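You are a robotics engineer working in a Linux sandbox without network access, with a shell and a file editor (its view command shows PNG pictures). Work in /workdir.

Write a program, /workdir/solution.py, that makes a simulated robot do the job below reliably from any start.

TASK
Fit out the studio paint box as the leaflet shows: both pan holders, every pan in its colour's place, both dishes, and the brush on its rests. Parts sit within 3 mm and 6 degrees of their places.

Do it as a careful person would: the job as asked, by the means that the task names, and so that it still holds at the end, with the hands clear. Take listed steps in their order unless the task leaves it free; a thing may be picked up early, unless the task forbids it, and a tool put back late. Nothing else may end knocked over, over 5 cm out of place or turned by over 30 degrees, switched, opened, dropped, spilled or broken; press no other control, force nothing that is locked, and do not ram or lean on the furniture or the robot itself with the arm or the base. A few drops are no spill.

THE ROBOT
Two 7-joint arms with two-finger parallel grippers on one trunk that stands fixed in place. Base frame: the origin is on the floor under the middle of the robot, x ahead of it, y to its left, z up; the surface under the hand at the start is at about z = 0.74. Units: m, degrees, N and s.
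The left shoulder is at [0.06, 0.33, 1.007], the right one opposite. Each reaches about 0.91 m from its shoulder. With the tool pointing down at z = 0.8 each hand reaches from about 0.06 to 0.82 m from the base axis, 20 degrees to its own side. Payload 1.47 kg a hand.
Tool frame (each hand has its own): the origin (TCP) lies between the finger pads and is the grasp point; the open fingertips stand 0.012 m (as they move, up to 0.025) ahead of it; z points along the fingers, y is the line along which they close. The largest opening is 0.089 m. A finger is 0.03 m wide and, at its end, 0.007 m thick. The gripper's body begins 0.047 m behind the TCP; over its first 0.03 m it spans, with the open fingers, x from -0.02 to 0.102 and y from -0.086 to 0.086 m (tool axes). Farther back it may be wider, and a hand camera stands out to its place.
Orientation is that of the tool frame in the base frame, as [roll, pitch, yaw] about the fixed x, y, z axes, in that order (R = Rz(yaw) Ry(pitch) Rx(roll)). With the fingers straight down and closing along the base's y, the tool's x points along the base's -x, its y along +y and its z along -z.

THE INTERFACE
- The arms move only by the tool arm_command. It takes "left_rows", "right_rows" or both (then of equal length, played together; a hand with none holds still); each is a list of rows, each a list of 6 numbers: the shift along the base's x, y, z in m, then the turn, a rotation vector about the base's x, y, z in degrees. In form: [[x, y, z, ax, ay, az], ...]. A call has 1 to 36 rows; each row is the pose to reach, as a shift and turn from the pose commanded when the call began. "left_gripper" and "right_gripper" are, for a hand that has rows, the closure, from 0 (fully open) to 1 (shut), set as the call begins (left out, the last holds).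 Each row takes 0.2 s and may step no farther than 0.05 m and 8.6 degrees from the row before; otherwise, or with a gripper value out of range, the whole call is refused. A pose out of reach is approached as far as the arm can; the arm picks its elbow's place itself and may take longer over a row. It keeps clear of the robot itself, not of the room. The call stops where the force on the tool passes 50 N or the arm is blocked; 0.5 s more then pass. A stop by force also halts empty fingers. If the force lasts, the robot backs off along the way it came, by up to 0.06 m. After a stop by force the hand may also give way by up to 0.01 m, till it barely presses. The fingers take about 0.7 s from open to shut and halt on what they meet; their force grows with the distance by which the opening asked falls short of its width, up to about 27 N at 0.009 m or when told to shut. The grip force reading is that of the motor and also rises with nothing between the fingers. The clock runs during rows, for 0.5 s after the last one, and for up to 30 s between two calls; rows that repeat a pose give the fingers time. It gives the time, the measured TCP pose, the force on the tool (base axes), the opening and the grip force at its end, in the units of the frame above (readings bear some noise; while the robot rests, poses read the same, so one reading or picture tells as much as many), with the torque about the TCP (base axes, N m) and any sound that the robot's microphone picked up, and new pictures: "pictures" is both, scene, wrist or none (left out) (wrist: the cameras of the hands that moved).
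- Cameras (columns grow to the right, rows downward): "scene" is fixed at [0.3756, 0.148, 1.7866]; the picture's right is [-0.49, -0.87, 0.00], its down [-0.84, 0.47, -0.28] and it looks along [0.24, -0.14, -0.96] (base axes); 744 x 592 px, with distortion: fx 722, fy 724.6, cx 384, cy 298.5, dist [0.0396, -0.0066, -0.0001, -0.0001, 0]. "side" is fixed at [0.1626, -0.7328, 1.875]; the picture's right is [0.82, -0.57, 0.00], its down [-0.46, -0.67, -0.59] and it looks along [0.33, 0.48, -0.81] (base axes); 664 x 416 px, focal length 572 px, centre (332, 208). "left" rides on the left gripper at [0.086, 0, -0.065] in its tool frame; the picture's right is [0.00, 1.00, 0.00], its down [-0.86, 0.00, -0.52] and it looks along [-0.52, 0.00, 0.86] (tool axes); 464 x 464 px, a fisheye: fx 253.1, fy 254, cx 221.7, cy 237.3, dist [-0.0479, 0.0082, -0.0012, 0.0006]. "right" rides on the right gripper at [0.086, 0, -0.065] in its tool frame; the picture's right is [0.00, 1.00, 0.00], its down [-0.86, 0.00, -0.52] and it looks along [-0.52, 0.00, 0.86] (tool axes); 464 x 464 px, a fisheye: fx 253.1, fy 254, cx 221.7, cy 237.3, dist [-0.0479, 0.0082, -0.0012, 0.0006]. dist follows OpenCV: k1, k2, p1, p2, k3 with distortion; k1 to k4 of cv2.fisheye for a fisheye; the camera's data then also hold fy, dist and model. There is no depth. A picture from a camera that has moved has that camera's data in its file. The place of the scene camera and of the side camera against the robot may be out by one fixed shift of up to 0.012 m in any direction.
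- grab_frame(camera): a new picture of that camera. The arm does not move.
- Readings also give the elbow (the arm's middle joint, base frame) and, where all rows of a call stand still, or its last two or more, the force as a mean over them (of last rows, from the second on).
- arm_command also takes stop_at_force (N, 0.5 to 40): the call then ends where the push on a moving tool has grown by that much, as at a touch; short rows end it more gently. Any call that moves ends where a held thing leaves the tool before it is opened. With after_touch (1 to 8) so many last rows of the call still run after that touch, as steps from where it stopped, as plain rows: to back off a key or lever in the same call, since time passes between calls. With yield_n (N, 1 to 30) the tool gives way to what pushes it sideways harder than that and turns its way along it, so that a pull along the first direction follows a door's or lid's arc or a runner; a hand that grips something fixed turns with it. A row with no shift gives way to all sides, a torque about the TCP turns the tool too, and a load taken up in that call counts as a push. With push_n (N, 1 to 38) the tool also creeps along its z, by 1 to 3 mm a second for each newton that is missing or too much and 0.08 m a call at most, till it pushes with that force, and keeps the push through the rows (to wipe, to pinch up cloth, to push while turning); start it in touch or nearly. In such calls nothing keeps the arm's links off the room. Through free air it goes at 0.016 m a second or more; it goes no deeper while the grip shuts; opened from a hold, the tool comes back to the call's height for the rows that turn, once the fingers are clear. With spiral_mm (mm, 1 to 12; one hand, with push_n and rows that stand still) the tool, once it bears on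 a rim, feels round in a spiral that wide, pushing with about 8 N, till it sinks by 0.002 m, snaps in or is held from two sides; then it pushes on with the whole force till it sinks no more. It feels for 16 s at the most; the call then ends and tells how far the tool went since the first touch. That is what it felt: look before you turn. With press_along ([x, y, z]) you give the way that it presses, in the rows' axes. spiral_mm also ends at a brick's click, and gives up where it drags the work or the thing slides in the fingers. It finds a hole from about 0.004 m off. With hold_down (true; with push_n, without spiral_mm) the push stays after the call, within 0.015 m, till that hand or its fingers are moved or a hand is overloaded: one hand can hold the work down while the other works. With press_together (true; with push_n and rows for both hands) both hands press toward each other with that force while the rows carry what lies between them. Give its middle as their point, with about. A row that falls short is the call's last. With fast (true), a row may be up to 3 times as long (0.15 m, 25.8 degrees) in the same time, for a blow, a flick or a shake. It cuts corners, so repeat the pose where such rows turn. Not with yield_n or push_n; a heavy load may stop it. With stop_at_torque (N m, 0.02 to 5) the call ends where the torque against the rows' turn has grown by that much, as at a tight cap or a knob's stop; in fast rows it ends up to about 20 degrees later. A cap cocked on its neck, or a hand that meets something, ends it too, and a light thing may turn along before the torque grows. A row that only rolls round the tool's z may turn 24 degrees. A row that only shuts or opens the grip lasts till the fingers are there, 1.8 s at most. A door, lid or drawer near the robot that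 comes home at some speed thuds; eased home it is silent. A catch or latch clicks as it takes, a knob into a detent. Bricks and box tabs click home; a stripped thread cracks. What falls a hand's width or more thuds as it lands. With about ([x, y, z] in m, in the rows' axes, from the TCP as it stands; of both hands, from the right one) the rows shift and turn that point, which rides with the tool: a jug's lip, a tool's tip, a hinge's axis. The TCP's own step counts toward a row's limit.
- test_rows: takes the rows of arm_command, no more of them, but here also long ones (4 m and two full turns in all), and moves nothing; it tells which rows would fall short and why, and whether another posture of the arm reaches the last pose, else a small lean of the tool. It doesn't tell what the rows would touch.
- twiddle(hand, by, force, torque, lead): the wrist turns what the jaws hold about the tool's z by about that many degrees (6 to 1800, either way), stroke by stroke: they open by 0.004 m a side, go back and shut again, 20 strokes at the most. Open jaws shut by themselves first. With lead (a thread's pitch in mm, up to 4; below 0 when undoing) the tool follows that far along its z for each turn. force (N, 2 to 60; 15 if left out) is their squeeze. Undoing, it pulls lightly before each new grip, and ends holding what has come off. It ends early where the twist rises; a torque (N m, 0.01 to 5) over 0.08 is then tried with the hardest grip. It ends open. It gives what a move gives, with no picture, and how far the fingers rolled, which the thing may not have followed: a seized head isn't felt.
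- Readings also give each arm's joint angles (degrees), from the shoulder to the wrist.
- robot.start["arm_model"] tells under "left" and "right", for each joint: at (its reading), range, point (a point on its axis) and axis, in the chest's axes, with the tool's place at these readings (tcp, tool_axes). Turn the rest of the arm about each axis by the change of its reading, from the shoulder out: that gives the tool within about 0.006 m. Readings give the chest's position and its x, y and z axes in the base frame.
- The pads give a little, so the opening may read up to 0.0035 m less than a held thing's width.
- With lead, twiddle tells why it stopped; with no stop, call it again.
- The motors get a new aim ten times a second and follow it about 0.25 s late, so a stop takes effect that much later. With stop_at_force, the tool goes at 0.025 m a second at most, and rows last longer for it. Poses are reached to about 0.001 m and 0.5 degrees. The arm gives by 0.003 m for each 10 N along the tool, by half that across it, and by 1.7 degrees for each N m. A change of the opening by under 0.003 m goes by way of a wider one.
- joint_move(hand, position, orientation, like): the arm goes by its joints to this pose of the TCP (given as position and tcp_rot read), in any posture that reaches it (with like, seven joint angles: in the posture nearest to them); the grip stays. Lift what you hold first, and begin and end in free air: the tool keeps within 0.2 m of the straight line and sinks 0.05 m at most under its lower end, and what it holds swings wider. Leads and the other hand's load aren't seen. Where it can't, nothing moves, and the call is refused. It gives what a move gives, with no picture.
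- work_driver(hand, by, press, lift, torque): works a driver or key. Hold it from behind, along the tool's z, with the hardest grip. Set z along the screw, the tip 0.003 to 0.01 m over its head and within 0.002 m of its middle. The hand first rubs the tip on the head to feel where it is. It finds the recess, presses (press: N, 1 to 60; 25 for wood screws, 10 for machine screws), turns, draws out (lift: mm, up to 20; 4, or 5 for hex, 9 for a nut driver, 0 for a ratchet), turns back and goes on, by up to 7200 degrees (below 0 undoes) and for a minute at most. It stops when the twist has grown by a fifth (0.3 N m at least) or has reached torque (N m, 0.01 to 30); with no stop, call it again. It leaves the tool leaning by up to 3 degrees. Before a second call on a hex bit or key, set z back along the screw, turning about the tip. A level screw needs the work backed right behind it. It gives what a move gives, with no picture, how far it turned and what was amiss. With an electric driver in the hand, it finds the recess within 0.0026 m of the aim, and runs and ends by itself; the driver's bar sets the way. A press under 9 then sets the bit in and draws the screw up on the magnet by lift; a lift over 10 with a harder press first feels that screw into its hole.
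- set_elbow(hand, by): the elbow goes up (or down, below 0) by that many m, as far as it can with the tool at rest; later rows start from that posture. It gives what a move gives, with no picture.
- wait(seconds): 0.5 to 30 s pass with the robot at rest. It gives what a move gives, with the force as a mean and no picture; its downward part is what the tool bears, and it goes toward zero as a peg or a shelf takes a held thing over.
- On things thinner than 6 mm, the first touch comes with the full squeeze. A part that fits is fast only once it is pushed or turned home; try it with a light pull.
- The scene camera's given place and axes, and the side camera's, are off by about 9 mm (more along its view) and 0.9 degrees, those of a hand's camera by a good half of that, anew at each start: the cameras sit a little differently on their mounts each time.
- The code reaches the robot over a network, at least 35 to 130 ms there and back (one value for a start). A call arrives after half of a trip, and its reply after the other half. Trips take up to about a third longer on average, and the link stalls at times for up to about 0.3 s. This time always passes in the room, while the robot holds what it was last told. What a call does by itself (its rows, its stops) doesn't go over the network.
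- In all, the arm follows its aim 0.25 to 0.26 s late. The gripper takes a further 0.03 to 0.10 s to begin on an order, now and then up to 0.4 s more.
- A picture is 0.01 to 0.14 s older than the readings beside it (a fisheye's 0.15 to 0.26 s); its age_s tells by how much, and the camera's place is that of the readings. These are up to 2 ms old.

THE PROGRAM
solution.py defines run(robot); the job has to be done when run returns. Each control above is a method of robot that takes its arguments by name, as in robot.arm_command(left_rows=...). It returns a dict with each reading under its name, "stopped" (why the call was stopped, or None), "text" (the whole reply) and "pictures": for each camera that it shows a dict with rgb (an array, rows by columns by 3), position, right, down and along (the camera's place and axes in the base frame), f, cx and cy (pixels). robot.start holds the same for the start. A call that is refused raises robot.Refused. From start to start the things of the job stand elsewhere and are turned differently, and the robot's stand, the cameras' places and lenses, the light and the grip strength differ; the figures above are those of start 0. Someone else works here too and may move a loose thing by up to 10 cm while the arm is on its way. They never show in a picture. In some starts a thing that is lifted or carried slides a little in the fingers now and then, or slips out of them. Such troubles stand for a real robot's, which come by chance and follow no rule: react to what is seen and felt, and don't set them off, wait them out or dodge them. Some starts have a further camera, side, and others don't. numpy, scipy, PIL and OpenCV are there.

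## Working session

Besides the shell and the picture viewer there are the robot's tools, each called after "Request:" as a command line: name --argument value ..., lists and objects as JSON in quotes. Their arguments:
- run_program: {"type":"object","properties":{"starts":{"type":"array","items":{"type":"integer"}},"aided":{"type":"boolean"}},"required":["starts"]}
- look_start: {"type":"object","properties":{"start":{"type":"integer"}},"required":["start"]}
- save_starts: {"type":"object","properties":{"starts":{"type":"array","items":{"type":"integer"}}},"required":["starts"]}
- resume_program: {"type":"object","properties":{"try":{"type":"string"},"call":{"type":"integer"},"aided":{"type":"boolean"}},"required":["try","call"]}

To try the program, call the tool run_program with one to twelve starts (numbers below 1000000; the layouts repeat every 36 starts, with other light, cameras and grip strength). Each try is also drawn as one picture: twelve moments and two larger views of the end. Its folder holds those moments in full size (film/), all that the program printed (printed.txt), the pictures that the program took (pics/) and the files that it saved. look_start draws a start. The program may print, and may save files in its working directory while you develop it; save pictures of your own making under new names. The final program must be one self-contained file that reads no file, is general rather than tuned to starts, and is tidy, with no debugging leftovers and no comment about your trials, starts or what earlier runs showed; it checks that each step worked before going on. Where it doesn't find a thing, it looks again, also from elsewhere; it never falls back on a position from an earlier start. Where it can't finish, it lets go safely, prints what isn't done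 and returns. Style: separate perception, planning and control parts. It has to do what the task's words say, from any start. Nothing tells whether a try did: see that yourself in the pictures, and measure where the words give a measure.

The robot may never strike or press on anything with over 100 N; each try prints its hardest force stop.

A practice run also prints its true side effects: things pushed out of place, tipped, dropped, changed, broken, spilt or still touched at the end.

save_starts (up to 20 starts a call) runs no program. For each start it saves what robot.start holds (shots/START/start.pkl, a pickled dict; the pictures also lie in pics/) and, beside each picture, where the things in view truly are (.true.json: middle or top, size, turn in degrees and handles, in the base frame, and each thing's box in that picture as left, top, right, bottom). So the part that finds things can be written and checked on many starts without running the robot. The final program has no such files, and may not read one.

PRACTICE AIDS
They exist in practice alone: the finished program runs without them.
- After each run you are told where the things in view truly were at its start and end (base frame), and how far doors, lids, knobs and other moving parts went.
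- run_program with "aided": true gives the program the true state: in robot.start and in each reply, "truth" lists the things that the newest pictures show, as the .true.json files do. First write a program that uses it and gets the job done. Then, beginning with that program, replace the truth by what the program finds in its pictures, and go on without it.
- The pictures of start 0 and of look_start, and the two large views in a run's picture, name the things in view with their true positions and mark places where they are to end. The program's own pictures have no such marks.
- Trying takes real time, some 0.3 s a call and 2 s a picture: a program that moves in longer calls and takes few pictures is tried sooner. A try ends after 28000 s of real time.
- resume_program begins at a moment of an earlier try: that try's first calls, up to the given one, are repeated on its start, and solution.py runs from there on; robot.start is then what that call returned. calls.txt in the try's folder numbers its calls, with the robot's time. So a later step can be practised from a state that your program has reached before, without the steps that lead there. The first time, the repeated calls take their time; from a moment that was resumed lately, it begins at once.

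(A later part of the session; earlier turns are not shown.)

```bash
cd /workdir && cat src/50_job.py
```

```text
# ----------------------------------------------------------------------------------------------
# The job: getting about, looking and handling
# ----------------------------------------------------------------------------------------------

class Worker:
    """Both arms, of which one is out at a time, and the scene as far as they have seen it."""

    ROUGH_TABLE = 0.74
    OVERVIEW = [(x, y, slant) for x, slant, ys in ((0.41, 16, (0.5, 0.3, 0.1)), (0.6, 6, (0.1, 0.3, 0.5)),
                                                   (0.79, -6, (0.5, 0.3, 0.1))) for y in ys]
    WIDER_VIEW = [(x, y, slant) for x, slant, ys in ((0.33, 16, (0.6, 0.2, 0)), (0.51, 11, (0, 0.2, 0.4, 0.6)),
                                                     (0.7, 0, (0.6, 0.4, 0.2, 0)), (0.86, -10, (0.2, 0.4))) for y in ys]
    ALL_ROUND = ((0, 31), (70, 11), (105, -4), (0, -9), (-70, 11), (-105, -4))
    SCRUBS = np.array([1.0, 1.6, 2.3]) * MM
    MOST_SWIVEL = 65.0

    def __init__(self, robot):
        self.arms = {side: Arm(robot, side) for side in SIDES}
        self.scene, self.busy, self.load = None, None, None
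        self.failed_picks = []

    def planner(self, without=None):
        reaches = {side: arm.reach for side, arm in self.arms.items()}
        if not self.scene:
            return Planner(reaches, ground(self.ROUGH_TABLE))
        return Planner(reaches, self.scene.floors(), self.scene.obstacles(without), self.failed_picks)

    # Getting about

    def _rest(self, arm):
        return tool_pose([0.33, 0.48 * arm.reach.outward, self.ROUGH_TABLE + 0.24], 180 + 20 * arm.reach.outward)

    def _travel(self, arm, goal, opening=None, look=False, lift=False):
        """Take a hand to a pose by a free route; with `lift` it first rises to its hover."""
        planner, load = self.planner(), padded_hand(min(arm.opening, opening or 1), max(arm.opening, opening or 0))
        if self.load:
            load = Solids.join([load, self.load.solids])
        path = planner.route(arm.side, planner.hover(arm.tool) if lift else arm.tool, goal, load)
        if path is not None:
            return arm.follow(path, opening, look)
        if opening is None or opening > arm.opening:
            raise Trouble(f"the {arm.side} arm has no free route")
        arm.set_opening(opening)  # A narrower hand may get through.
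        return self._travel(arm, goal, look=look, lift=lift)

    def _reach_out(self, arm, goal, opening):
        """Take an empty hand to a pose and give its picture from there; the other arm makes way."""
        if self.busy is not arm or arm.swivel > self.MOST_SWIVEL:
            self.park()
        self.busy = arm
        return self._travel(arm, goal, opening, look=True)

    def park(self):
        """Bring the arm that is out to its rest, in its usual posture."""
        arm, self.busy = self.busy, None
        if arm:
            try:
                self._travel(arm, self._rest(arm))
            except Trouble:
                arm.follow([above(arm.tool, 2 * HOVER)])
                arm.swing(self._rest(arm))
            if arm.swivel > self.MOST_SWIVEL / 2:
                with suppress(Trouble):
                    arm.swing(self._rest(arm))

    def withdraw(self):
        """Set down whatever is between the fingers, and take the hand away."""
        arm, load, self.load = self.busy, self.load, None
        if load and arm.opening > 5 * MM:
            arm.lower(above(arm.tool, -0.15))
        if load:
            arm.set_opening(min(arm.opening + 8 * MM, OPENINGS[-1]))
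        if arm and arm.tool[2, 3] < self.ROUGH_TABLE + 0.1:
            arm.follow([self.planner().hover(arm.tool)], step=15 * MM)
        self.park()

    # Looking

    def _in_turn(self):
        return sorted(self.arms.values(), key=lambda arm: arm is not self.busy)

    def _views(self, arm, wishes):
        """Pictures from the viewpoints nearest to these (target, azimuth, slant, distance)."""
        planner = self.planner()
        views = [planner.viewpoint(arm.side, arm.camera.mount, *wish) for wish in wishes]
        return [self._reach_out(arm, tool, OPENINGS[-2]) for tool, cost in views if np.isfinite(cost)]

    def _overview(self, spots, turn=0):
        pictures = []
        for arm in self._in_turn():
            sign = arm.reach.outward
            targets = [(np.array([x, y * sign, self.ROUGH_TABLE]), slant) for x, y, slant in spots]
            pictures += self._views(arm, [(target, arm.reach.bearing(target) + turn * sign, slant, 0.24)
                                          for target, slant in targets])
        return pictures

    def _round_the_box(self, box):
        pictures = []
        for arm in self._in_turn():
            bearing = arm.reach.bearing(box.position)
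            pictures += self._views(arm, [(box.position, bearing + turn, tilt, 0.19) for turn, tilt in self.ALL_ROUND])
        return pictures

    def _close_ups(self, part):
        """Pictures of a part from three sides, by the better arm for it.

        A pan on edge is seen from front and back, and a tipped dish from the side to which it opens.
        """
        planner, point, lean = self.planner(), part.position, lean_of(part.frame)
        facing = np.degrees(np.arctan2(part.frame[1, 2], part.frame[0, 2]))

        def wishes(arm):
            bearing, slant, turns = arm.reach.bearing(point), 26, np.array([-110, 0, 110])
            if part.shape in PANS and abs(lean - 90) < 35:
                front = wrap(facing - bearing, 180)
                slant, turns = 40, front - np.copysign([0, 90, 180], front)
            elif part.shape is DISH and lean > 20:
                turns = facing - bearing + np.array([-55, 0, 55])
            return [(point, bearing + turn, slant, 0.16) for turn in turns]

        def effort(arm):
            costs = [min(planner.viewpoint(arm.side, arm.camera.mount, *wish)[1], 10) for wish in wishes(arm)]
            return sum(costs) + 1.5 * (arm is not self.busy) + max(-point[1] * arm.reach.outward, 0) / 0.1

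        arm = min(self.arms.values(), key=effort)
        return self._views(arm, wishes(arm))

    def get_to_know(self):
        """Find the box, fit the cameras' mounts on it, read the leaflet and find all the rest."""
        for arm in self.arms.values():
            arm.swing(self._rest(arm))
        cameras, pictures = [arm.camera for arm in self.arms.values()], []
        for spots in (self.OVERVIEW, self.WIDER_VIEW):
            pictures += self._overview(spots)
            for camera in cameras:
                balance_colours(camera, pictures)
            if box := find_box(pictures, self.ROUGH_TABLE):
                pictures += self._round_the_box(box)
                calibrate(cameras, pictures, box)
                leaflet = find_leaflet(pictures, box.position[2] - BOX.size[2])
                if leaflet and box.quality > 0.5:
                    self.scene = Scene(box, leaflet, read_leaflet(pictures, leaflet))
                    self.scene.update(pictures)
                    note("scene", self.scene)
                    return
        raise Trouble("the box or the leaflet is nowhere to be seen")

    def survey(self, thorough=False):
        pictures = self._overview(self.OVERVIEW) + (self._overview(self.WIDER_VIEW, 60) if thorough else [])
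        self.scene.update(pictures, thorough)
        note("scene", self.scene)

    def look_over(self):
        """Check from all sides that every part in the box sits as it should."""
        self.scene.check_kit(self._round_the_box(self.scene.box), closely=True)

    def inspect(self, part, place=None):
        """Look at a part closely: does it sit in its place, or else how does it lie?"""
        pictures = self._close_ups(part)
        if not (place and self.scene.lies_at(part, place) and self.scene.confirm(part, place, pictures, closely=True)):
            self.scene.match_again(part, pictures)

    # Handling

    def _pick(self, arm, move):
        """Take hold of a part; a grip that can't be reached or doesn't take is shunned from then on."""
        try:
            if self.scene.sight(move.part, self._hover(arm, move)):
                return self._grip(arm, move)
        except Trouble:
            self.failed_picks.append(move.part.frame @ move.pick)
            raise
        raise Trouble(f"the {move.part.shape.name} is not where it was seen")

    def _hover(self, arm, move):
        """Bring the open hand over a part, in the arm's usual posture; gives its picture from there."""
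        hover = self.planner().hover(move.part.frame @ move.pick)
        picture = self._reach_out(arm, hover, move.grips.opening)
        return self._reach_out(arm, hover, move.grips.opening) if arm.swivel > self.MOST_SWIVEL else picture

    def _grip(self, arm, move):
        part, tool = move.part, move.part.frame @ move.pick
        if arm.lower(tool) and arm.height_over(tool) > 1.5 * MM:
            raise Trouble(f"the hand met something on its way down to the {part.shape.name}")
        arm.set_opening(0.0)
        self.scene.parts.remove(part)
        self.load = Thing(part.shape, squared(inverse(arm.tool) @ part.frame, move.hold))
        note("held", self.load.frame @ move.hold, arm.opening / MM)
        self._check_hold(arm, move)

    def _check_hold(self, arm, move):
        if not move.holds(arm.opening):
            raise Trouble(f"the fingers do not hold the {move.part.shape.name} as they should")

    def _holding_at(self, frame):
        """The tool pose that has the held part at this pose."""
        return frame @ inverse(self.load.frame)

    def _insert(self, arm, move):
        """Bring the held part into its place, feeling for the hollow if it lands on the rim; true once it is home."""
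        place, scene = move.place, self.scene
        picture = self._travel(arm, above(self._holding_at(scene.target(place) @ move.goal)), look=True, lift=True)
        self._check_hold(arm, move)
        if not scene.track(scene.base_of(place), picture, self.load.solids.at(arm.tool)):
            raise Trouble("the box is not where it was seen")
        home = self._holding_at(scene.target(place) @ move.goal)
        arm.feel_down(home, 9 * MM, 2 * MM)
        heights = [arm.height_over(home)]
        note("insert", inverse(home) @ arm.tool)
        for width in self.SCRUBS:
            if 1.9 * MM < heights[-1] < 12 * MM and not has_sunk_home(place.shape, heights):
                arm.scrub(home, width)
                heights.append(arm.height_over(home))
                note("scrub", inverse(home) @ arm.tool)
        return has_sunk_home(place.shape, heights)

    def _set_down(self, arm, frame):
        tool = self._holding_at(frame)
        self._travel(arm, self.planner().hover(tool), lift=True)
        arm.feel_down(tool, 5 * MM, 7 * MM)

    def _let_go(self, arm, move):
        """Open the fingers and draw the hand back to its hover; gives a picture from there."""
        move.part.frame, move.part.inspected = arm.tool @ self.load.frame, False
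        arm.set_opening(move.grips.release)
        self.load = None
        self.scene.parts.append(move.part)
        return arm.follow([self.planner().hover(arm.tool)], look=True, step=15 * MM)

    def carry(self, move):
        """Make a transfer and check its outcome; a part that will not go home is set down on the table."""
        arm, part, place = self.arms[move.side], move.part, move.place
        note("carry", move)
        self._pick(arm, move)
        source = arm.tool @ self.load.frame
        try:
            home = bool(place) and (self._insert(arm, move) or self._insert(arm, move))
        except Trouble:
            if move.holds(arm.opening):
                self._set_down(arm, source)
                self._let_go(arm, move)
            raise
        if not home:
            spot = self.planner().resting_spot(move, yaw_of(self.scene.box.frame)) if place else move.goal
            self._set_down(arm, source if spot is None else spot)
        picture = self._let_go(arm, move)
        if home and part.shape not in HOLDERS:
            self.scene.track(self.scene.base_of(place), picture)
            if self.scene.confirm(part, place, [picture]):
                return
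        self.inspect(part, place)


def has_sunk_home(shape, heights):
    """Judge by the hand's heights over home, at the first touch and after each scrub.

    A small part that has slid in the fingers stands higher, but still drops into its hollow or stays there.
    """
    if heights[-1] <= 1.9 * MM:
        return True
    return shape not in HOLDERS and len(heights) > 1 and (heights[-1] < 2.9 * MM or heights[0] - heights[-1] > 3 * MM)


# ----------------------------------------------------------------------------------------------
# The job: deciding what to do next
# ----------------------------------------------------------------------------------------------

class Stuck(Trouble):
    """With what is known of the scene, no move leads on."""


class Job:
    """Works through the leaflet's steps; after any setback the whole table is surveyed anew."""

    MOST_SETBACKS = 16
    MOST_TRIES = 10
    MOST_CHECKS = 3

    def __init__(self, robot):
        self.worker = Worker(robot)
        self.tries, self.checks = Counter(), 0
        self.uncovered = self.unchecked = False

    @property
    def scene(self):
        return self.worker.scene

    def _survey(self, thorough=False):
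        self.worker.survey(thorough)
        self.uncovered = False

    def _carry(self, move, place):
        self.tries[place] += 1
        self.unchecked = True
        self.uncovered |= move.part.shape in HOLDERS
        self.worker.carry(move)

    def _plan(self, part, place):
        """The next move for a part: into its place, or first onto the open table if that is much safer."""
        planner, target = self.worker.planner(part), self.scene.target(place)
        direct = planner.to_place(part, place, target)
        if direct and (direct.cost < 1.2 or self.tries[place] >= 2):
            return direct
        detour = planner.aside(part, yaw_of(target))
        return direct if direct and (not detour or direct.cost < detour.cost + 1.0) else detour

    def _clear_away(self, parts, place):
        """For the sake of a place, inspect or move the uppermost of these parts that allows it; false if none does."""
        homes = {part: home for home, part in self.scene.choice().items()}
        for part in sorted(parts, key=lambda part: -part.position[2]):
            if self.scene.doubtful(part):
                self.worker.inspect(part, homes.get(part))
                return True
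            if move := self.worker.planner(part).aside(part, yaw_of(self.scene.box.frame)):
                self.uncovered |= part.shape not in PANS
                self._carry(move, place)
                return True
        return False

    def _advance(self, places):
        """Make one look or move toward filling these places."""
        scene, chosen = self.scene, self.scene.choice()
        for place in places:
            part = chosen.get(place)
            blockers = scene.blockers(place, part)
            if self._clear_away(blockers, place):
                return None
            if part and (scene.doubtful(part) or scene.lies_at(part, place) and not part.inspected):
                return self.worker.inspect(part, place)
            if part and not blockers and (move := self._plan(part, place)):
                return self._carry(move, place)
        for part in scene.loose():
            if part not in chosen.values() and not part.inspected and not chosen.keys() >= set(places):
                return self.worker.inspect(part)
        if not any(self._clear_away(scene.neighbours(chosen[place]), place) for place in places if place in chosen):
            self.tries.update(dict.fromkeys(places, 3))
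            raise Stuck("no way was found to fill " + names_of(places))

    def _next_places(self):
        """The empty places of the earliest step, without those that were given up."""
        places = [place for place in self.scene.empty_places() if self.tries[place] < self.MOST_TRIES
                  and (not place.within or self.scene.seated(place.within))]
        return [place for place in places if place.step == places[0].step]

    def _fill(self):
        """Fill the places, with a survey once large parts hide nothing any more and a check at the end."""
        while (places := self._next_places()) or self.unchecked and self.checks < self.MOST_CHECKS:
            if not places:
                self.worker.look_over()
                self.checks, self.unchecked = self.checks + 1, False
            elif self.uncovered and places[0].shape not in HOLDERS:
                self._survey()
            else:
                self._advance(places)

    def work(self):
        """Do the job; gives the places that are still empty."""
        setback = None
        for _ in range(self.MOST_SETBACKS):
            try:
                self.worker.withdraw()
                if self.scene:
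                    self._survey(thorough=isinstance(setback, Stuck))
                else:
                    self.worker.get_to_know()
                self._fill()
                break
            except Exception as trouble:  # Whatever the fault, the hand has to let go and the work may still be saved.
                print(f"Setback: {trouble}.")
                setback = trouble
        with suppress(Trouble):
            self.worker.withdraw()
        return self.scene.empty_places() if self.scene else PLACES


def names_of(places):
    return ", ".join(place.name for place in places)


def run(robot):
    empty = Job(robot).work()
    print(f"Not done: {names_of(empty)}." if empty else "The paint box is fitted out.")
```

```bash
cd /workdir && cat src/28_scene.py; cat dev/t70.py; cat dev/build.sh dev/final.sh
```

```text
# ----------------------------------------------------------------------------------------------
# Perception: the scene as a whole
# ----------------------------------------------------------------------------------------------

def refit(thing, pictures, moves, cover, contents=()):
    """A thing's pose in these pictures, if it is within a few mm of where it was, and how well they show it.

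    The edges of its `contents` stand in for those that they hide.
    """
    if not pictures:
        return thing.frame, 0.0
    if thing.shape not in PANS:
        edges = Edges.join(thing.shape.edges, *[c.shape.edges.at(inverse(thing.frame) @ c.frame) for c in contents])
        return fit(edges, thing.frame, pictures, moves, (5, 3, 2), cover)
    rough, fine = (PanScore(pictures, thing.position, slack, bool(thing.seat)) for slack in (1 * MM, 0.3 * MM))
    frames, _ = rough.climb(thing.shape, thing.frame[None], 1 * MM, 3, moves, rounds=3, count=60)
    frames, scores = fine.climb(thing.shape, frames, 0.5 * MM, 2, moves, rounds=4, count=60)
    by_paint, share = fit(thing.shape.edges, frames[0], pictures, moves, (2.5, 1.5), cover)
    return by_paint if share > 0.45 and lean_of(thing.frame) < 60 else frames[0], scores[0]


def stands_proud(thing, quality, pictures, cover):
    """Whether the pictures show a part clearly better with an edge on the rim of its hollow than lying in it."""
    leans = [(0, 0, 0), (9, 0, 0), (-9, 0, 0), (0, 12, 0), (0, -12, 0)]
    guesses = above(thing.frame, 2 * MM) @ pose(turn=leans if thing.shape in PANS else leans[:1])
    frame, rating = max((refit(replace(thing, frame=guess), pictures, FREE, cover) for guess in guesses),
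                        key=lambda match: match[1])
    body = thing.shape.solids[0]
    rise = (body.at(frame).corners() - body.at(thing.frame).corners())[..., 2].max()
    note("proud", thing.shape.name, rise / MM, rating - quality, inverse(thing.frame) @ frame)
    return rise > 3.3 * MM and rating > quality + 0.11


def ground(table):
    return Solids.spanning((-500, 2000, -2000, 2000, -40, 0)).at(level(0, 0, table))


def solids_of(things):
    return Solids.join([thing.solids for thing in things])


class Scene:
    """What is on the table and where, and which part is meant for which place."""

    FAINT, SEEN, DISH_SEEN, CLEAR, SURE = 0.1, 0.3, 0.42, 0.47, 0.55

    def __init__(self, box, leaflet, paints):
        self.box, self.leaflet, self.paints = box, leaflet, paints
        self.table = box.position[2] - BOX.size[2]
        self.mats, self.stands, self.parts, self.clutter = [], [], [], Solids()
        self.misses = []

    def _bearers(self):
        return [self.box] + self.mats + [part for part in self.fitted() if part.shape in HOLDERS]

    def _things(self):
        return [self.box, self.leaflet] + self.mats + self.stands + self.parts

    def floors(self):
        """The surfaces on which a part may lie flat."""
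        return Solids.join([ground(self.table)] + [thing.solids[0] for thing in self._bearers()])

    def obstacles(self, without=None):
        """Everything that stands on those surfaces."""
        bearers = self._bearers()
        return Solids.join([self.clutter] + [thing.solids[1:] if thing in bearers else thing.solids
                                             for thing in self._things() if thing is not without])

    def _kit(self):
        """The box with what sits in it, the surfaces that have hollows being as low as those."""
        bearers = self._bearers()
        return Solids.join([Solids.join([thing.solids[0].at(pose(-HOLLOW * UP)), thing.solids[1:]])
                            if thing in bearers else thing.solids for thing in [self.box] + self.fitted()])

    def _surroundings(self):
        """What a loose pan may rest against, other than its like."""
        things = [self.leaflet] + self.mats + self.stands + [part for part in self.loose() if part.shape not in PANS]
        return Solids.join([ground(self.table), self._kit(), solids_of(things)])

    def cover(self, without=None):
        """What may hide a thing from a camera."""
        return solids_of([self.leaflet] + [part for part in self.parts if part is not without])

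    def seated(self, place):
        return next((part for part in self.parts if part.seat is place), None)

    def fitted(self):
        """The parts that sit in their places, the holders first."""
        return sorted((part for part in self.parts if part.seat), key=lambda part: part.seat.step)

    def loose(self):
        return [part for part in self.parts if not part.seat]

    def empty_places(self):
        return [place for place in PLACES if not self.seated(place)]

    def base_of(self, place):
        """The thing that takes the part for this place."""
        return place.within and self.seated(place.within) or self.box

    def target(self, place):
        base = self.base_of(place)
        return base.frame @ (place.frame if base is self.box else inverse(place.within.frame) @ place.frame)

    def lies_at(self, part, place):
        return np.linalg.norm(part.position - origin(self.target(place))) < 8 * MM

    def doubtful(self, part):
        """Whether a part needs a closer look before it is gripped."""
        plain = part.shape in PANS and part.upright and part.quality > self.SURE and not self._missed(part)
        plain = plain and not np.isfinite(self.box.solids.top(part.position)[0])
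        return not (part.inspected or plain)

    def _missed(self, part):
        return any(np.linalg.norm(part.position - miss) < 4 * MM for miss in self.misses)

    def _misfit(self, part, place):
        """Below 0 if this part may be the one for this place; the more a pan leans, the less its colour tells."""
        misfit = 0.2 - part.quality + 0.05 * np.linalg.norm(part.position - origin(self.target(place)))
        if part.shape not in PANS:
            return misfit
        apart = 0.1 if part.tint is None else tint_distance(part.tint[None], self.paints[place.shape])[0, place.pocket]
        apart = min(apart, 0.25) * np.interp(lean_of(part.frame), [10, 60], [1, 0.4])
        return misfit + 3 * apart if apart < 0.14 else 1.0

    def choice(self):
        """The loose part that is meant for each empty place."""
        places, parts = self.empty_places(), self.loose()
        misfits = np.array([[self._misfit(part, place) if part.shape is place.shape else 1.0 for part in parts]
                            for place in places]).reshape(len(places), len(parts))
        pairs = zip(*linear_sum_assignment(np.minimum(misfits, 0)))
        return {places[i]: parts[j] for i, j in pairs if misfits[i, j] < 0}

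    def _likely(self):
        """The chosen parts, and for each pan's place that has none the two faint matches that come nearest."""
        chosen = self.choice()
        likely = list(chosen.values())
        faint = [part for part in self.loose()
                 if part.shape in PANS and part.quality < self.CLEAR and part not in likely]
        for place in self.empty_places():
            if place.shape in PANS and place not in chosen:
                misfits = np.array([self._misfit(part, place) for part in faint])
                likely += [faint[n] for n in np.argsort(misfits)[:2] if misfits[n] < 0.22]
        return likely

    def blockers(self, place, part):
        """The other loose parts that lie on or right beside a place."""
        return [other for other in self.loose() if other is not part
                and other.solids.clearance(place.shape.solids, self.target(place)) < 10 * MM]

    def neighbours(self, part):
        """The other loose parts that may keep the hand from a part."""
        return [other for other in self.loose()
                if other is not part and other.solids.distances(part.position).min() < 60 * MM]

    def _shift(self, thing, frame):
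        """Give a thing a new pose; the box and what sits in it move as one."""
        kit, motion = [self.box] + self.fitted(), frame @ inverse(thing.frame)
        for moved in kit if thing in kit else [thing]:
            moved.frame = motion @ moved.frame

    def track(self, thing, picture, hidden=Solids()):
        """Bring a thing's place up to date from one close picture; false if it isn't there."""
        pans = [part for part in self.fitted() if thing.seat and part.seat.within is thing.seat]
        frame, quality = refit(thing, [picture], SLIDING, Solids.join([self.cover(thing), hidden]), pans)
        note("track", thing, frame, quality)
        if quality < self.SEEN or np.linalg.norm(origin(frame) - thing.position) > 5 * MM:
            return False
        if thing.shape is BRUSH:  # One view along the brush tells little of where its ends are.
            frame = frame @ pose([-(inverse(thing.frame) @ frame)[0, 3], 0, 0])
        self._shift(thing, frame)
        return True

    def sight(self, part, picture):
        """Track a part before it is gripped. If it was missed here before and then found again, it is only hidden."""
        if self.track(part, picture) or self._missed(part):
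            return True
        self.misses.append(part.position)
        return False

    def confirm(self, part, place, pictures, closely=False):
        """Whether these pictures show the part sitting in this place; it is marked accordingly.

        Only close pictures from several sides tell whether it is all the way down.
        """
        target, cover = self.target(place), self.cover(part)
        top = pose([0, 0, part.shape.size[2] / 2])
        views = best_pictures(pictures, origin(target @ top), 5)
        frame, quality = refit(Thing(part.shape, target, seat=place), views, SLIDING, cover)
        offset, tint = inverse(target) @ frame, part.tint
        sits = (quality > self.SEEN and np.linalg.norm(origin(offset)) < 2.3 * MM
                and abs(wrap(yaw_of(offset), part.shape.period)) < 6)
        if sits and part.shape in PANS:
            tint = colour_at(origin(frame @ top), views)
            sits = tint_distance(tint[None], self.paints[part.shape])[0, place.pocket] < 0.16
            note("tint", place.name, tint_distance(tint[None], self.paints[part.shape])[0].round(2))
        if sits and closely and len(views) > 1:
            sits = not stands_proud(Thing(part.shape, frame, seat=place), quality, views, cover)
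        note("confirm", place.name, sits, len(views), offset, quality)
        if sits:
            part.seat, part.frame, part.tint = place, frame, tint
        else:
            part.unseat()
        return sits

    def check_kit(self, pictures, closely=False):
        """Find the box again, and confirm all that sat in it; closely, also that no two colours are mixed up."""
        self._follow_box(pictures)
        for part in self.fitted():
            self.confirm(part, part.seat, pictures, closely)
        for shape in PANS if closely else ():
            pans = [part for part in self.fitted() if part.shape is shape]
            tints = np.reshape([pan.tint for pan in pans], (-1, 3))
            apart = tint_distance(tints, self.paints[shape][[pan.seat.pocket for pan in pans]])
            rows, columns = linear_sum_assignment(apart)
            if np.trace(apart) > apart[rows, columns].sum() + 0.06:
                for row in rows[rows != columns]:
                    pans[row].unseat()

    def match_again(self, part, pictures):
        """Put what close pictures show of a part in its stead."""
        self.parts.remove(part)
        floors = self.floors()
        if part.shape in PANS:
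            found = match_pan(part.position, pictures, floors, self._kit(), self._surroundings(), part)
        elif part.shape is DISH:
            found = match_dish(part.position, pictures, floors, part)
        else:
            found = match_long_thing(part.shape, level(*part.position[:2], self.table, yaw_of(part.frame)), pictures)
        note("again", part, found)
        if found.quality > (self.DISH_SEEN if part.shape is DISH else self.SEEN):
            self.parts.append(replace(found, inspected=True))

    def update(self, pictures, thorough=False):
        """Find everything anew in an overview; a thorough search also tries what only one picture hints at."""
        self.parts = self.fitted()
        self.check_kit(pictures)
        unsure, self.parts = self.loose(), self.fitted()
        self.mats = find_mats(pictures, self.table)
        self._find_long_parts(pictures)
        self._find_small_parts(pictures, 1 if thorough else 2)
        likely = self._likely()
        self.parts = [part for part in self.parts if part.seat or part in likely or part.quality > self.CLEAR]
        self.parts += [part for part in unsure if solids_of(self.loose()).distances(part.position).min(initial=1) > 0]
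        self.clutter = find_clutter(pictures, self.table, solids_of(self._things()))

    def _follow_box(self, pictures):
        """Find the box again; what sits in it goes with it."""
        frame, quality = refit(self.box, best_pictures(pictures, self.box.position, 8), SLIDING, self.cover())
        note("box", self.box, frame, quality)
        if quality < 0.5 and (box := find_box(pictures, self.table)):
            views = best_pictures(pictures, box.position, 8)
            for guess in box.frame @ spin(2, np.array([0, 180])):
                cover = solids_of(self.fitted()).at(guess @ inverse(self.box.frame))
                frame, quality = max((frame, quality), fit(BOX.edges, guess, views, SLIDING, (8, 5, 3, 2), cover),
                                     key=lambda match: match[1])
        self._shift(self.box, frame)

    def _find_long_parts(self, pictures):
        """The holders and the brush, and the stands on which they were laid out."""
        known = solids_of([self.leaflet] + self.parts)
        for shapes, hue in ((HOLDERS, "holder"), ((BRUSH,), "brush")):
            missing = [shape for shape in shapes if all(part.shape is not shape for part in self.parts)]
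            if missing:
                self.parts += find_long_things(missing, hue, pictures, self.table, ground(self.table), known)
        cradles = [Thing(CRADLE, part.frame @ pose([0, 0, -11 * MM])) for part in self.loose()
                   if part.shape is BRUSH and part.position[2] - self.floors().top(part.position)[0] > 8 * MM]
        self.stands = cradles or [stand for stand in self.stands if stand.shape is CRADLE]
        if not any(part.shape in HOLDERS for part in self.loose()):
            known = solids_of([self.leaflet, self.box] + self.parts + self.stands)
            beds = solids_of(self.mats).grown(30 * MM)
            self.stands += find_long_things([STRIP, STRIP], "strip", pictures, self.table, beds, known)

    def _find_small_parts(self, pictures, votes):
        floors = self.floors()
        cover = solids_of([self.leaflet] + self.parts)
        patches = [even_patches(picture, floors, cover) for picture in pictures]
        missing = sum(place.shape is DISH for place in self.empty_places())
        if missing:
            dishes = [match_dish(spot, pictures, floors) for spot in agreed_spots(patches, (350, 2600), 16 * MM, 1)]
            self.parts += apart_from_each_other([dish for dish in dishes if dish.quality > self.DISH_SEEN])[:missing]
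        spots = agreed_spots(patches, (25, 560), 9 * MM, votes)
        taken = solids_of(self.fitted() + [part for part in self.loose() if part.shape is DISH])
        for on_parts in (False, True):
            if any(place.shape in PANS and place not in self.choice() for place in self.empty_places()):
                self._find_pans([spot for spot in spots if np.isfinite(taken.top(spot)[0]) == on_parts], pictures)

    def _find_pans(self, spots, pictures):
        floors, kit, solids, pans = self.floors(), self._kit(), self._surroundings(), []
        for spot in spots:
            if not np.isfinite(solids_of([pan for pan in pans if pan.quality > 0.5]).top(spot)[0]):
                pans.append(match_pan(spot, pictures, floors, kit, solids))
        self.parts += apart_from_each_other([pan for pan in pans if pan.quality > self.FAINT])


def apart_from_each_other(things):
    """The best matches first, without those that lie inside a better one."""
    kept = []
    for thing in sorted(things, key=lambda thing: -thing.quality):
        if solids_of(kept).distances(thing.position).min(initial=1) > 4 * MM:
            kept.append(thing)
    return kept


# Monte Carlo: far parts moved by 50-100 mm; is there a transfer with routes?   t70 KIND [part/parts]
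from bench import *
import time
MM=S.MM; D=pickle.load(open('/workdir/v/far.pkl','rb')); st=records('/workdir/runs/025_start103')[0][2]
reaches={h:S.Reach(st['arm_model'][h],np.array(st['chest position'])) for h in S.SIDES}
mounts={h:S.Camera(unpack(st)['pictures'][h],tool(st,h)).mount for h in S.SIDES}
def rest(h): o=reaches[h].outward; return S.tool_pose([0.33,0.48*o,.98],180+20*o)
def cases(count=14):
    rng=np.random.default_rng(1); out=[]; total=0
    for n,(lf,mats,parts) in sorted(D.items()):
        leaf=S.Thing(S.LEAFLET,S.level(round(lf[1]/50-.6)*.05+.03,lf[2]*MM,.74,-90))
        for p in parts:
            if p[0] not in ('dish','full pan','half pan'): continue
            for k in range(count):
                d,a=rng.uniform(50,100),rng.uniform(0,2*np.pi); x,y=(np.array(p[1:3])+d*np.array([np.cos(a),np.sin(a)]))*MM
                sh=SH[p[0]]; part=S.Thing(sh,S.level(x,y,.74+sh.size[2]/2,rng.uniform(0,180)),.9)
                gap=leaf.solids.clearance(sh.solids,part.frame,.05)
                if gap<12*MM or abs(y-leaf.position[1])<.21 and x>leaf.position[0]: continue
                total+=1; far=min(np.linalg.norm(part.position-r.shoulder) for r in reaches.values())
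                if x>leaf.position[0]-.04 and (gap<.05 or far>.85): out.append((n,leaf,part,gap,far))
    return out,total
def check(leaf,part):
    sc=S.Scene(S.Thing(S.BOX,S.level(.55,leaf.position[1],.758,0)),leaf,{}); sc.parts=[part]
    pl=S.Planner(reaches,sc.floors(),sc.obstacles(part)); mv=pl.aside(part,0)
    if not mv: return 'nomove',None
    full=S.Planner(reaches,sc.floors(),sc.obstacles()); hover=full.hover(part.frame@mv.pick); h=mv.side; re=reaches[h]; tg=np.array([.79,.1*re.outward,.74])
    view,_=full.viewpoint(h,mounts[h],tg,re.bearing(tg),-6,.24)
    a=all(full.route(h,s,hover,S.padded_hand(mv.grips.opening)) is not None for s in (rest(h),view))
    load=S.Solids.join([S.padded_hand(mv.grips.width),part.shape.solids.at(S.inverse(mv.hold))])
    b=pl.route(h,hover,S.above(mv.goal@mv.hold),load) is not None
    return ('ok' if a and b else 'noroute'),mv
if "flat" in sys.argv: S.Planner.hover=lambda self,t:S.above(t)
if __name__=="__main__":
    C,total=cases(); C=[c for c in C if sys.argv[1] in c[2].shape.name]; print(len(C),'hard of',total,'moves'); res={}
    for n,leaf,part,gap,far in sorted(C,key=lambda c:c[4]):
        if far<.85 and gap>.03 and 'all' not in sys.argv: continue
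        t=time.time(); r,mv=check(leaf,part); res.setdefault(min(int(far/.01),93) if far>.86 else 85,[]).append(r)
        if r!='ok' and far<.93 or 'v' in sys.argv and far>.878: print(n,F(part),'leaf',(leaf.position[:2]/MM).round(),'gap %.0f far %.0f'%(gap/MM,far/MM),r,F(mv).split('] ')[-2:] if mv else '','%.0fs'%(time.time()-t),flush=True)
    print({k:'%d/%d'%(v.count('ok'),len(v)) for k,v in res.items()})
#!/bin/sh
cd /workdir; cat src/*.py dev/hook.py dev/plans.py > solution.py; python -c "import solution"
#!/bin/sh
# final.sh OUT : the program without the dev notes and hook
cat /workdir/src/*.py | grep -v '^ *note(' | python -c "import sys; sys.stdout.write(sys.stdin.read().rstrip() + '\n')" > ${1:-/workdir/solution.py}
```

```bash
cd /workdir && cat dev/hook.py; echo ------; cat dev/plans.py; echo ------; ls v | head -80; cat dev/t71.py dev/t72.py; tail -5 v/src_021/99_plans.txt
```

```text
# ---- dev hook (not part of the final program) ----
import pickle as _pickle, time as _time, traceback as _tb, os as _os

_LOG = []
_REC = None
_MOST_CALLS = 620


def _fmt(v):
    if isinstance(v, Thing):
        p = v.position / MM
        return "<%s %.1f,%.1f,%.1f y%.0f l%.0f q%.2f%s>" % (v.shape.name, *p, yaw_of(v.frame), lean_of(v.frame), v.quality, " S" if v.seat else "")
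    if isinstance(v, Transfer):
        t = v.part.frame @ v.pick
        return "%s %s -> %s w%.0f/%.0f lean%.0f cost%.2f tip%s" % (v.side, _fmt(v.part), v.place.name if v.place else "aside" + _fmt(v.goal), v.grips.width / MM, v.grips.opening / MM, 180 - lean_of(t), v.cost, np.round(origin(inverse(v.hold)) / MM - [0, 0, tip_reach(v.grips.width) / MM], 1))
    if isinstance(v, Scene):
        ch = {id(p): k.name for k, p in v.choice().items()}
        return "\n   ".join([""] + ["%s %s" % (ch.get(id(p), "-"), _fmt(p)) for p in v.loose() + v.stands + v.mats + [v.box, v.leaflet]] + ["missing " + str([p.name for p in v.empty_places() if p.name not in ch.values()]) + " clutter %d" % len(v.clutter)])
    if isinstance(v, np.ndarray) and v.shape == (4, 4):
        return "[%.1f %.1f %.1f|%.1f %.1f %.1f]" % (*(origin(v) / MM), *turn_of(v))
    if isinstance(v, (float, np.floating)):
        return "%.2f" % v
    return str(v)


def note(*a):
    if a[0] in ("track", "box"):
        d = nudge(pose(), origin(a[2]) - a[1].position, turn_of(a[2] @ inverse(a[1].frame)))
        a = (a[0], a[1].shape.name, d, a[3])
    line = "%d %s" % (len(_REC.log) - 1 if _REC else 0, " ".join(_fmt(v) for v in a))
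    _LOG.append(line)
    if _REC and _REC.live:
        with open("log.txt", "a") as f:
            f.write(line + "\n")


_print = print


def print(*a):
    note("PRINT", *a)
    if not _REC or len([l for l in _LOG if "PRINT" in l]) < 7 or not str(a[0]).startswith("Setback"):
        _print(*[str(v)[:300] for v in a])


class _Recorder:
    def __init__(self, robot, live=True):
        self._robot, self.Refused, self.start, self.log, self.live = robot, robot.Refused, robot.start, [], live
        self._add("start", {}, robot.start)

    def _add(self, name, kw, reply):
        self.log.append(name)
        if not self.live:
            return
        reply = dict(reply)
        if reply.get("pictures"):
            reply["pictures"] = {k: dict(v, rgb=cv2.imencode(".png", v["rgb"])[1]) for k, v in reply["pictures"].items()}
        with open("rec.pkl", "ab") as f:
            _pickle.dump((name, kw, reply), f)

    def __getattr__(self, name):
        def call(**kw):
            if len(self.log) > _MOST_CALLS:
                raise RuntimeError("call budget used up")
            try:
                reply = getattr(self._robot, name)(**kw)
            except self.Refused as e:
                self._add(name, kw, {"refused": str(e)})
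                raise
            self._add(name, kw, reply)
            return reply
        return call


_SIGNS = {}
_PLANS = {}


def _sabotage(robot):
    """Practice only: misplace or drop some parts on purpose, to try the recovery."""
    global _MOST_CALLS
    plan = dict(_PLANS.get(_SIGNS.get(tuple(robot.start["left_position"])), {}))
    if not plan:
        return
    _MOST_CALLS, Job.MOST_SETBACKS = 900, 14
    plain = Worker._insert

    def insert(self, arm, move):
        what = plan.pop(move.place.name, None)
        if what is None:
            return plain(self, arm, move)
        note("SABOTAGE", move.place.name, what)
        scene, place = self.scene, move.place
        hover = above(self._holding_at(scene.target(place) @ move.goal))
        if isinstance(what, float):
            path = self.planner().route(arm.side, above(arm.tool), hover, Solids.join([padded_hand(arm.opening), self.load.solids]))
            arm.follow(path[:max(int(what * len(path)), 2)])
            arm.set_opening(min(arm.opening + 20 * MM, OPENINGS[-1]))
            arm.set_opening(0.0)
            raise Trouble("dropped on purpose")
        picture = self._travel(arm, hover, look=True, lift=True)
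        scene.track(scene.base_of(place), picture, self.load.solids.at(arm.tool))
        arm.feel_down(self._holding_at(scene.target(place) @ pose(np.array(what + (0,)) * MM) @ move.goal), 9 * MM, 2 * MM)
        return True
    Worker._insert = insert


_plain_run = run


def run(robot):
    global _REC
    cv2.setNumThreads(1)
    Job.MOST_SETBACKS = 8
    _REC = _Recorder(robot)
    _sabotage(robot)
    t0, c0 = _time.time(), _time.process_time()
    try:
        _plain_run(_REC)
    except Exception:
        _print(_tb.format_exc()[-900:])
        note(_tb.format_exc())
    _print("calls %d real %.0fs cpu %.0fs" % (len(_REC.log), _time.time() - t0, _time.process_time() - c0))
------


_SIGNS.update({})
_PLANS.update({})
------
a.png
b.png
cal_0.pkl
cal_011_start1.pkl
cal_011_start13.pkl
cal_011_start2.pkl
cal_011_start21.pkl
cal_011_start5.pkl
cal_015_start0.pkl
cal_015_start14.pkl
cal_015_start16.pkl
cal_015_start22.pkl
cal_015_start26.pkl
cal_015_start4.pkl
cal_015_start8.pkl
cal_015_start9.pkl
cal_11.pkl
cal_14.pkl
cal_16.pkl
cal_19.pkl
cal_21.pkl
cal_22.pkl
cal_26.pkl
cal_29.pkl
cal_3.pkl
cal_4.pkl
cal_6.pkl
cal_7.pkl
cal_8.pkl
cal_9.pkl
cands_0.pkl
cands_14.pkl
cands_close.pkl
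cands_track.pkl
far.pkl
final_024.py
g0.png
g1.png
g2.png
g3.png
g4.png
g5.png
leaf.png
m.png
o1.txt
o2.txt
snap.log
src_011
src_015
src_017
src_018
src_019
src_020
src_021
src_022
src_023
src_024
src_025
from t70 import *
leaf=S.Thing(S.LEAFLET,S.level(.78,0,.74,-90)); re=reaches['right']
for name,c,w,op,tipz in (('dish',(918,-252,751),54,64,1),('half',(901,-245,745),16,26,-3)):
  hand=S.padded_hand(w*MM,op*MM); print(name)
  for lean in (35,40,45,50,55,60):
    row=[]
    for d in (5,12,20,28,36):
        Rm=S.tool_pose([0,0,0],180+d,lean)
        if Rm[0,2]<0: Rm=S.tool_pose([0,0,0],180+d,-lean)
        T=S.pose(np.array(c)*MM)@Rm@S.pose([6*MM,0,tipz*MM-S.tip_reach(w*MM)])
        sl=re.slack(np.array([T,S.above(T)])).min(1); g=[leaf.solids.clearance(hand,S.above(T,h))/MM for h in (0,.02,.043)]
        row.append('s%5.1f b%5.1f g%3.0f%3.0f%3.0f'%(sl[0],sl[2],*g))
    print(lean,' | '.join(row),'low %.0f'%((hand.at(T).corners()[...,2].min()-.74)/MM))
from t70 import *
leaf=S.Thing(S.LEAFLET,S.level(.78,0,.74,-90)); re=reaches['right']; part=S.Thing(S.DISH,S.level(.918,-.252,.751,0),.9)
sc=S.Scene(S.Thing(S.BOX,S.level(.55,0,.758,0)),leaf,{}); sc.parts=[part]; pl=S.Planner(reaches,sc.floors(),sc.obstacles(part))
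turns,tc=S.symmetries(S.DISH); spots,c=pl._free_spots(S.DISH,0); goals=S.above(spots,12.2*MM); print([F(s) for s in spots])
for g in S.grips_for(S.DISH):
    hand=S.padded_hand(g.width,g.opening)
    a,ca=pl._easiest('right',part.frame@turns,tc,g.picks,hand); b,cb=pl._easiest('right',goals,c,g.holds,S.padded_hand(g.width,g.release))
    lean=np.round(180-S.lean_of(g.picks))*np.sign(g.picks[:,2,0])
    print(g.opening,[(int(l),int(np.isfinite(ca[lean==l]).sum()),int(np.isfinite(cb[lean==l]).sum())) for l in np.unique(lean) if abs(l)>30])
for lean in (45,50):
  for d in (18,22,26,30):
    T=S.pose(part.position)@S.tool_pose([0,0,0],180+d,lean)@S.pose([6*MM,0,1*MM-S.tip_reach(.054)]); H=pl.hover(T)
    print(lean,d,F(T),((S.origin(H)-S.origin(T))/MM).round(),re.slack(np.array([T,S.above(T),H]))[[0,2]].round(1).tolist(),(pl.obstacles.clearance(S.padded_hand(.054,.06),S.nudge(T,np.multiply.outer([0,.35,.7,1],S.origin(H)-S.origin(T))))/MM).round(1))


_SIGNS.update({(0.448, 0.1157, 0.9871): 1, (0.4379, 0.1499, 1.0142): 3, (0.3972, 0.2374, 1.0504): 7, (0.4353, 0.1576, 1.024): 9, (0.4573, 0.0715, 0.9998): 11, (0.5851, 0.2641, 1.004): 17, (0.4303, 0.1705, 1.0151): 19, (0.4598, 0.0526, 1.0221): 23, (0.4281, 0.1757, 1.01): 28, (0.4324, 0.1649, 1.0498): 31})
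_PLANS.update({9: {'full pan 5': 0.9, 'full pan 7': 0.95, 'half pan 7': 0.9, 'half pan 8': 0.95, 'half pan 1': 0.7}, 19: {'dish 1': 0.75, 'dish 2': 0.7, 'brush': 1.0}, 1: {'dish 1': 0.8, 'dish 2': 0.65, 'brush': 0.75}, 3: {'full pan 2': 0.3, 'full pan 6': 0.85, 'half pan 3': 0.65, 'dish 2': 0.8}, 7: {'full pan holder': 0.6, 'half pan 6': 0.9, 'dish 1': 0.7, 'brush': 0.65}, 11: {'half pan holder': 0.6, 'full pan 4': 0.7, 'half pan 2': 0.95, 'dish 2': 0.75}, 17: {'full pan 1': 0.9, 'full pan 3': 0.55, 'half pan 8': 0.8, 'brush': 0.9}, 23: {'full pan holder': 0.95, 'half pan 5': 0.6, 'dish 1': 0.85, 'dish 2': 0.55}, 28: {'half pan holder': 0.8, 'full pan 7': 0.6, 'half pan 1': 0.85, 'brush': 0.3}, 31: {'full pan 5': 0.75, 'half pan 4': 0.9, 'dish 1': 0.5, 'dish 2': 0.85}})
```

```bash
cd /workdir && sed -n 255,300p runs/025_start103/calls.txt | cut -c1-200; tail -40 runs/025_start103/log.txt | cut -c1-260; nproc
```

```text
255 716.9 s arm_command
256 718.9 s arm_command
257 721.0 s arm_command
258 723.2 s arm_command
259 724.2 s arm_command
260 725.9 s arm_command
261 730.3 s arm_command
262 734.3 s arm_command
263 738.3 s arm_command
264 740.5 s arm_command
265 743.0 s arm_command
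266 744.0 s arm_command
267 747.0 s arm_command
268 749.1 s arm_command
269 751.2 s arm_command
270 752.1 s arm_command
271 753.9 s arm_command
272 755.4 s arm_command
273 759.0 s arm_command
274 760.8 s arm_command
275 762.8 s arm_command
276 764.7 s arm_command
277 766.7 s arm_command
278 768.7 s arm_command
279 770.7 s arm_command
280 772.7 s arm_command
281 774.7 s arm_command
282 776.7 s arm_command
283 780.1 s arm_command
284 781.8 s arm_command
285 783.8 s arm_command
286 785.8 s arm_command
287 787.8 s arm_command
288 789.8 s arm_command
289 791.8 s arm_command
290 793.8 s arm_command
291 795.8 s arm_command
292 797.8 s arm_command
293 802.5 s arm_command
294 805.7 s arm_command
295 807.7 s arm_command
296 809.7 s arm_command
297 811.7 s arm_command
298 813.7 s arm_command
299 816.0 s arm_command
300 818.0 s arm_command
484 proud full pan 1.14 -0.00 [-0.0 -0.1 0.7|-1.7 -0.1 -0.0]
484 confirm full pan 4 True 5 [0.1 -0.1 0.0|0.0 0.0 0.1] 0.88
484 tint full pan 5 [0.46 0.43 0.41 0.21 0.02 0.19 0.37]
484 proud full pan 0.88 0.00 [-0.2 -0.1 0.4|-1.1 1.1 -0.1]
484 confirm full pan 5 True 5 [-0.2 0.2 0.0|0.0 0.0 -0.9] 1.02
484 tint full pan 6 [0.6  0.61 0.6  0.39 0.18 0.   0.4 ]
484 proud full pan 1.10 0.02 [-0.3 -0.1 0.3|-1.1 3.0 -0.2]
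484 confirm full pan 6 True 5 [-0.4 -0.3 0.0|0.0 0.0 0.3] 1.02
484 tint full pan 7 [0.36 0.47 0.54 0.4  0.36 0.4  0.01]
484 proud full pan 1.14 0.05 [-0.4 -0.1 0.2|-1.4 3.4 -0.3]
484 confirm full pan 7 True 5 [-0.0 0.4 0.0|0.0 0.0 0.1] 0.98
484 tint half pan 1 [0.02 0.15 0.15 0.16 0.28 0.23 0.12 0.2 ]
484 proud half pan 1.69 0.02 [0.1 -0.2 0.9|-3.9 0.8 0.5]
484 confirm half pan 1 True 5 [0.0 0.3 0.0|0.0 0.0 -0.0] 0.90
484 tint half pan 2 [0.13 0.01 0.13 0.13 0.39 0.36 0.22 0.24]
484 proud half pan 1.60 0.06 [0.3 -0.2 0.7|-3.2 -2.5 0.2]
484 confirm half pan 2 True 5 [0.4 -0.4 0.0|0.0 0.0 0.6] 0.92
484 tint half pan 3 [0.16 0.12 0.01 0.2  0.34 0.3  0.15 0.14]
484 proud half pan 0.72 0.01 [0.1 -0.1 0.4|-1.1 -1.1 -0.0]
484 confirm half pan 3 True 5 [-0.3 -0.4 0.0|0.0 0.0 0.4] 1.07
484 tint half pan 4 [0.14 0.14 0.2  0.01 0.32 0.33 0.21 0.24]
484 proud half pan 1.41 0.02 [-0.2 -0.2 0.6|-3.3 1.6 -0.5]
484 confirm half pan 4 True 5 [-0.3 0.2 0.0|0.0 0.0 1.1] 0.87
484 tint half pan 5 [0.27 0.37 0.31 0.32 0.03 0.09 0.17 0.21]
484 proud half pan 1.39 0.01 [0.3 0.2 0.6|2.3 -3.0 -0.2]
484 confirm half pan 5 True 5 [-0.5 0.5 0.0|0.0 0.0 0.3] 0.92
484 tint half pan 6 [0.24 0.36 0.28 0.33 0.12 0.02 0.14 0.2 ]
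484 proud half pan 0.91 0.01 [-0.1 -0.2 0.3|-3.3 0.5 -0.1]
484 confirm half pan 6 True 5 [0.3 0.4 0.0|0.0 0.0 0.2] 0.82
484 tint half pan 7 [0.13 0.22 0.14 0.22 0.2  0.16 0.01 0.1 ]
484 proud half pan 1.25 0.05 [0.4 -0.3 -0.0|-3.7 -4.7 -0.4]
484 confirm half pan 7 True 5 [-0.3 0.1 0.0|0.0 0.0 -0.0] 0.82
484 tint half pan 8 [0.21 0.24 0.13 0.25 0.22 0.21 0.1  0.01]
484 proud half pan 0.79 0.09 [-0.6 -0.0 -0.0|-0.1 5.6 -0.0]
484 confirm half pan 8 True 5 [-0.5 0.4 0.0|0.0 0.0 0.7] 0.97
484 proud dish 0.29 0.03 [0.1 -0.1 -0.1|-0.8 -0.6 -0.5]
484 confirm dish 2 True 5 [0.2 0.7 0.0|0.0 0.0 -1.2] 0.84
484 proud brush -0.58 0.03 [0.0 -0.2 -1.1|0.0 -0.6 0.1]
484 confirm brush True 5 [-0.8 0.1 0.0|0.0 0.0 -0.1] 0.77
485 PRINT Not done: dish 1.
2
```

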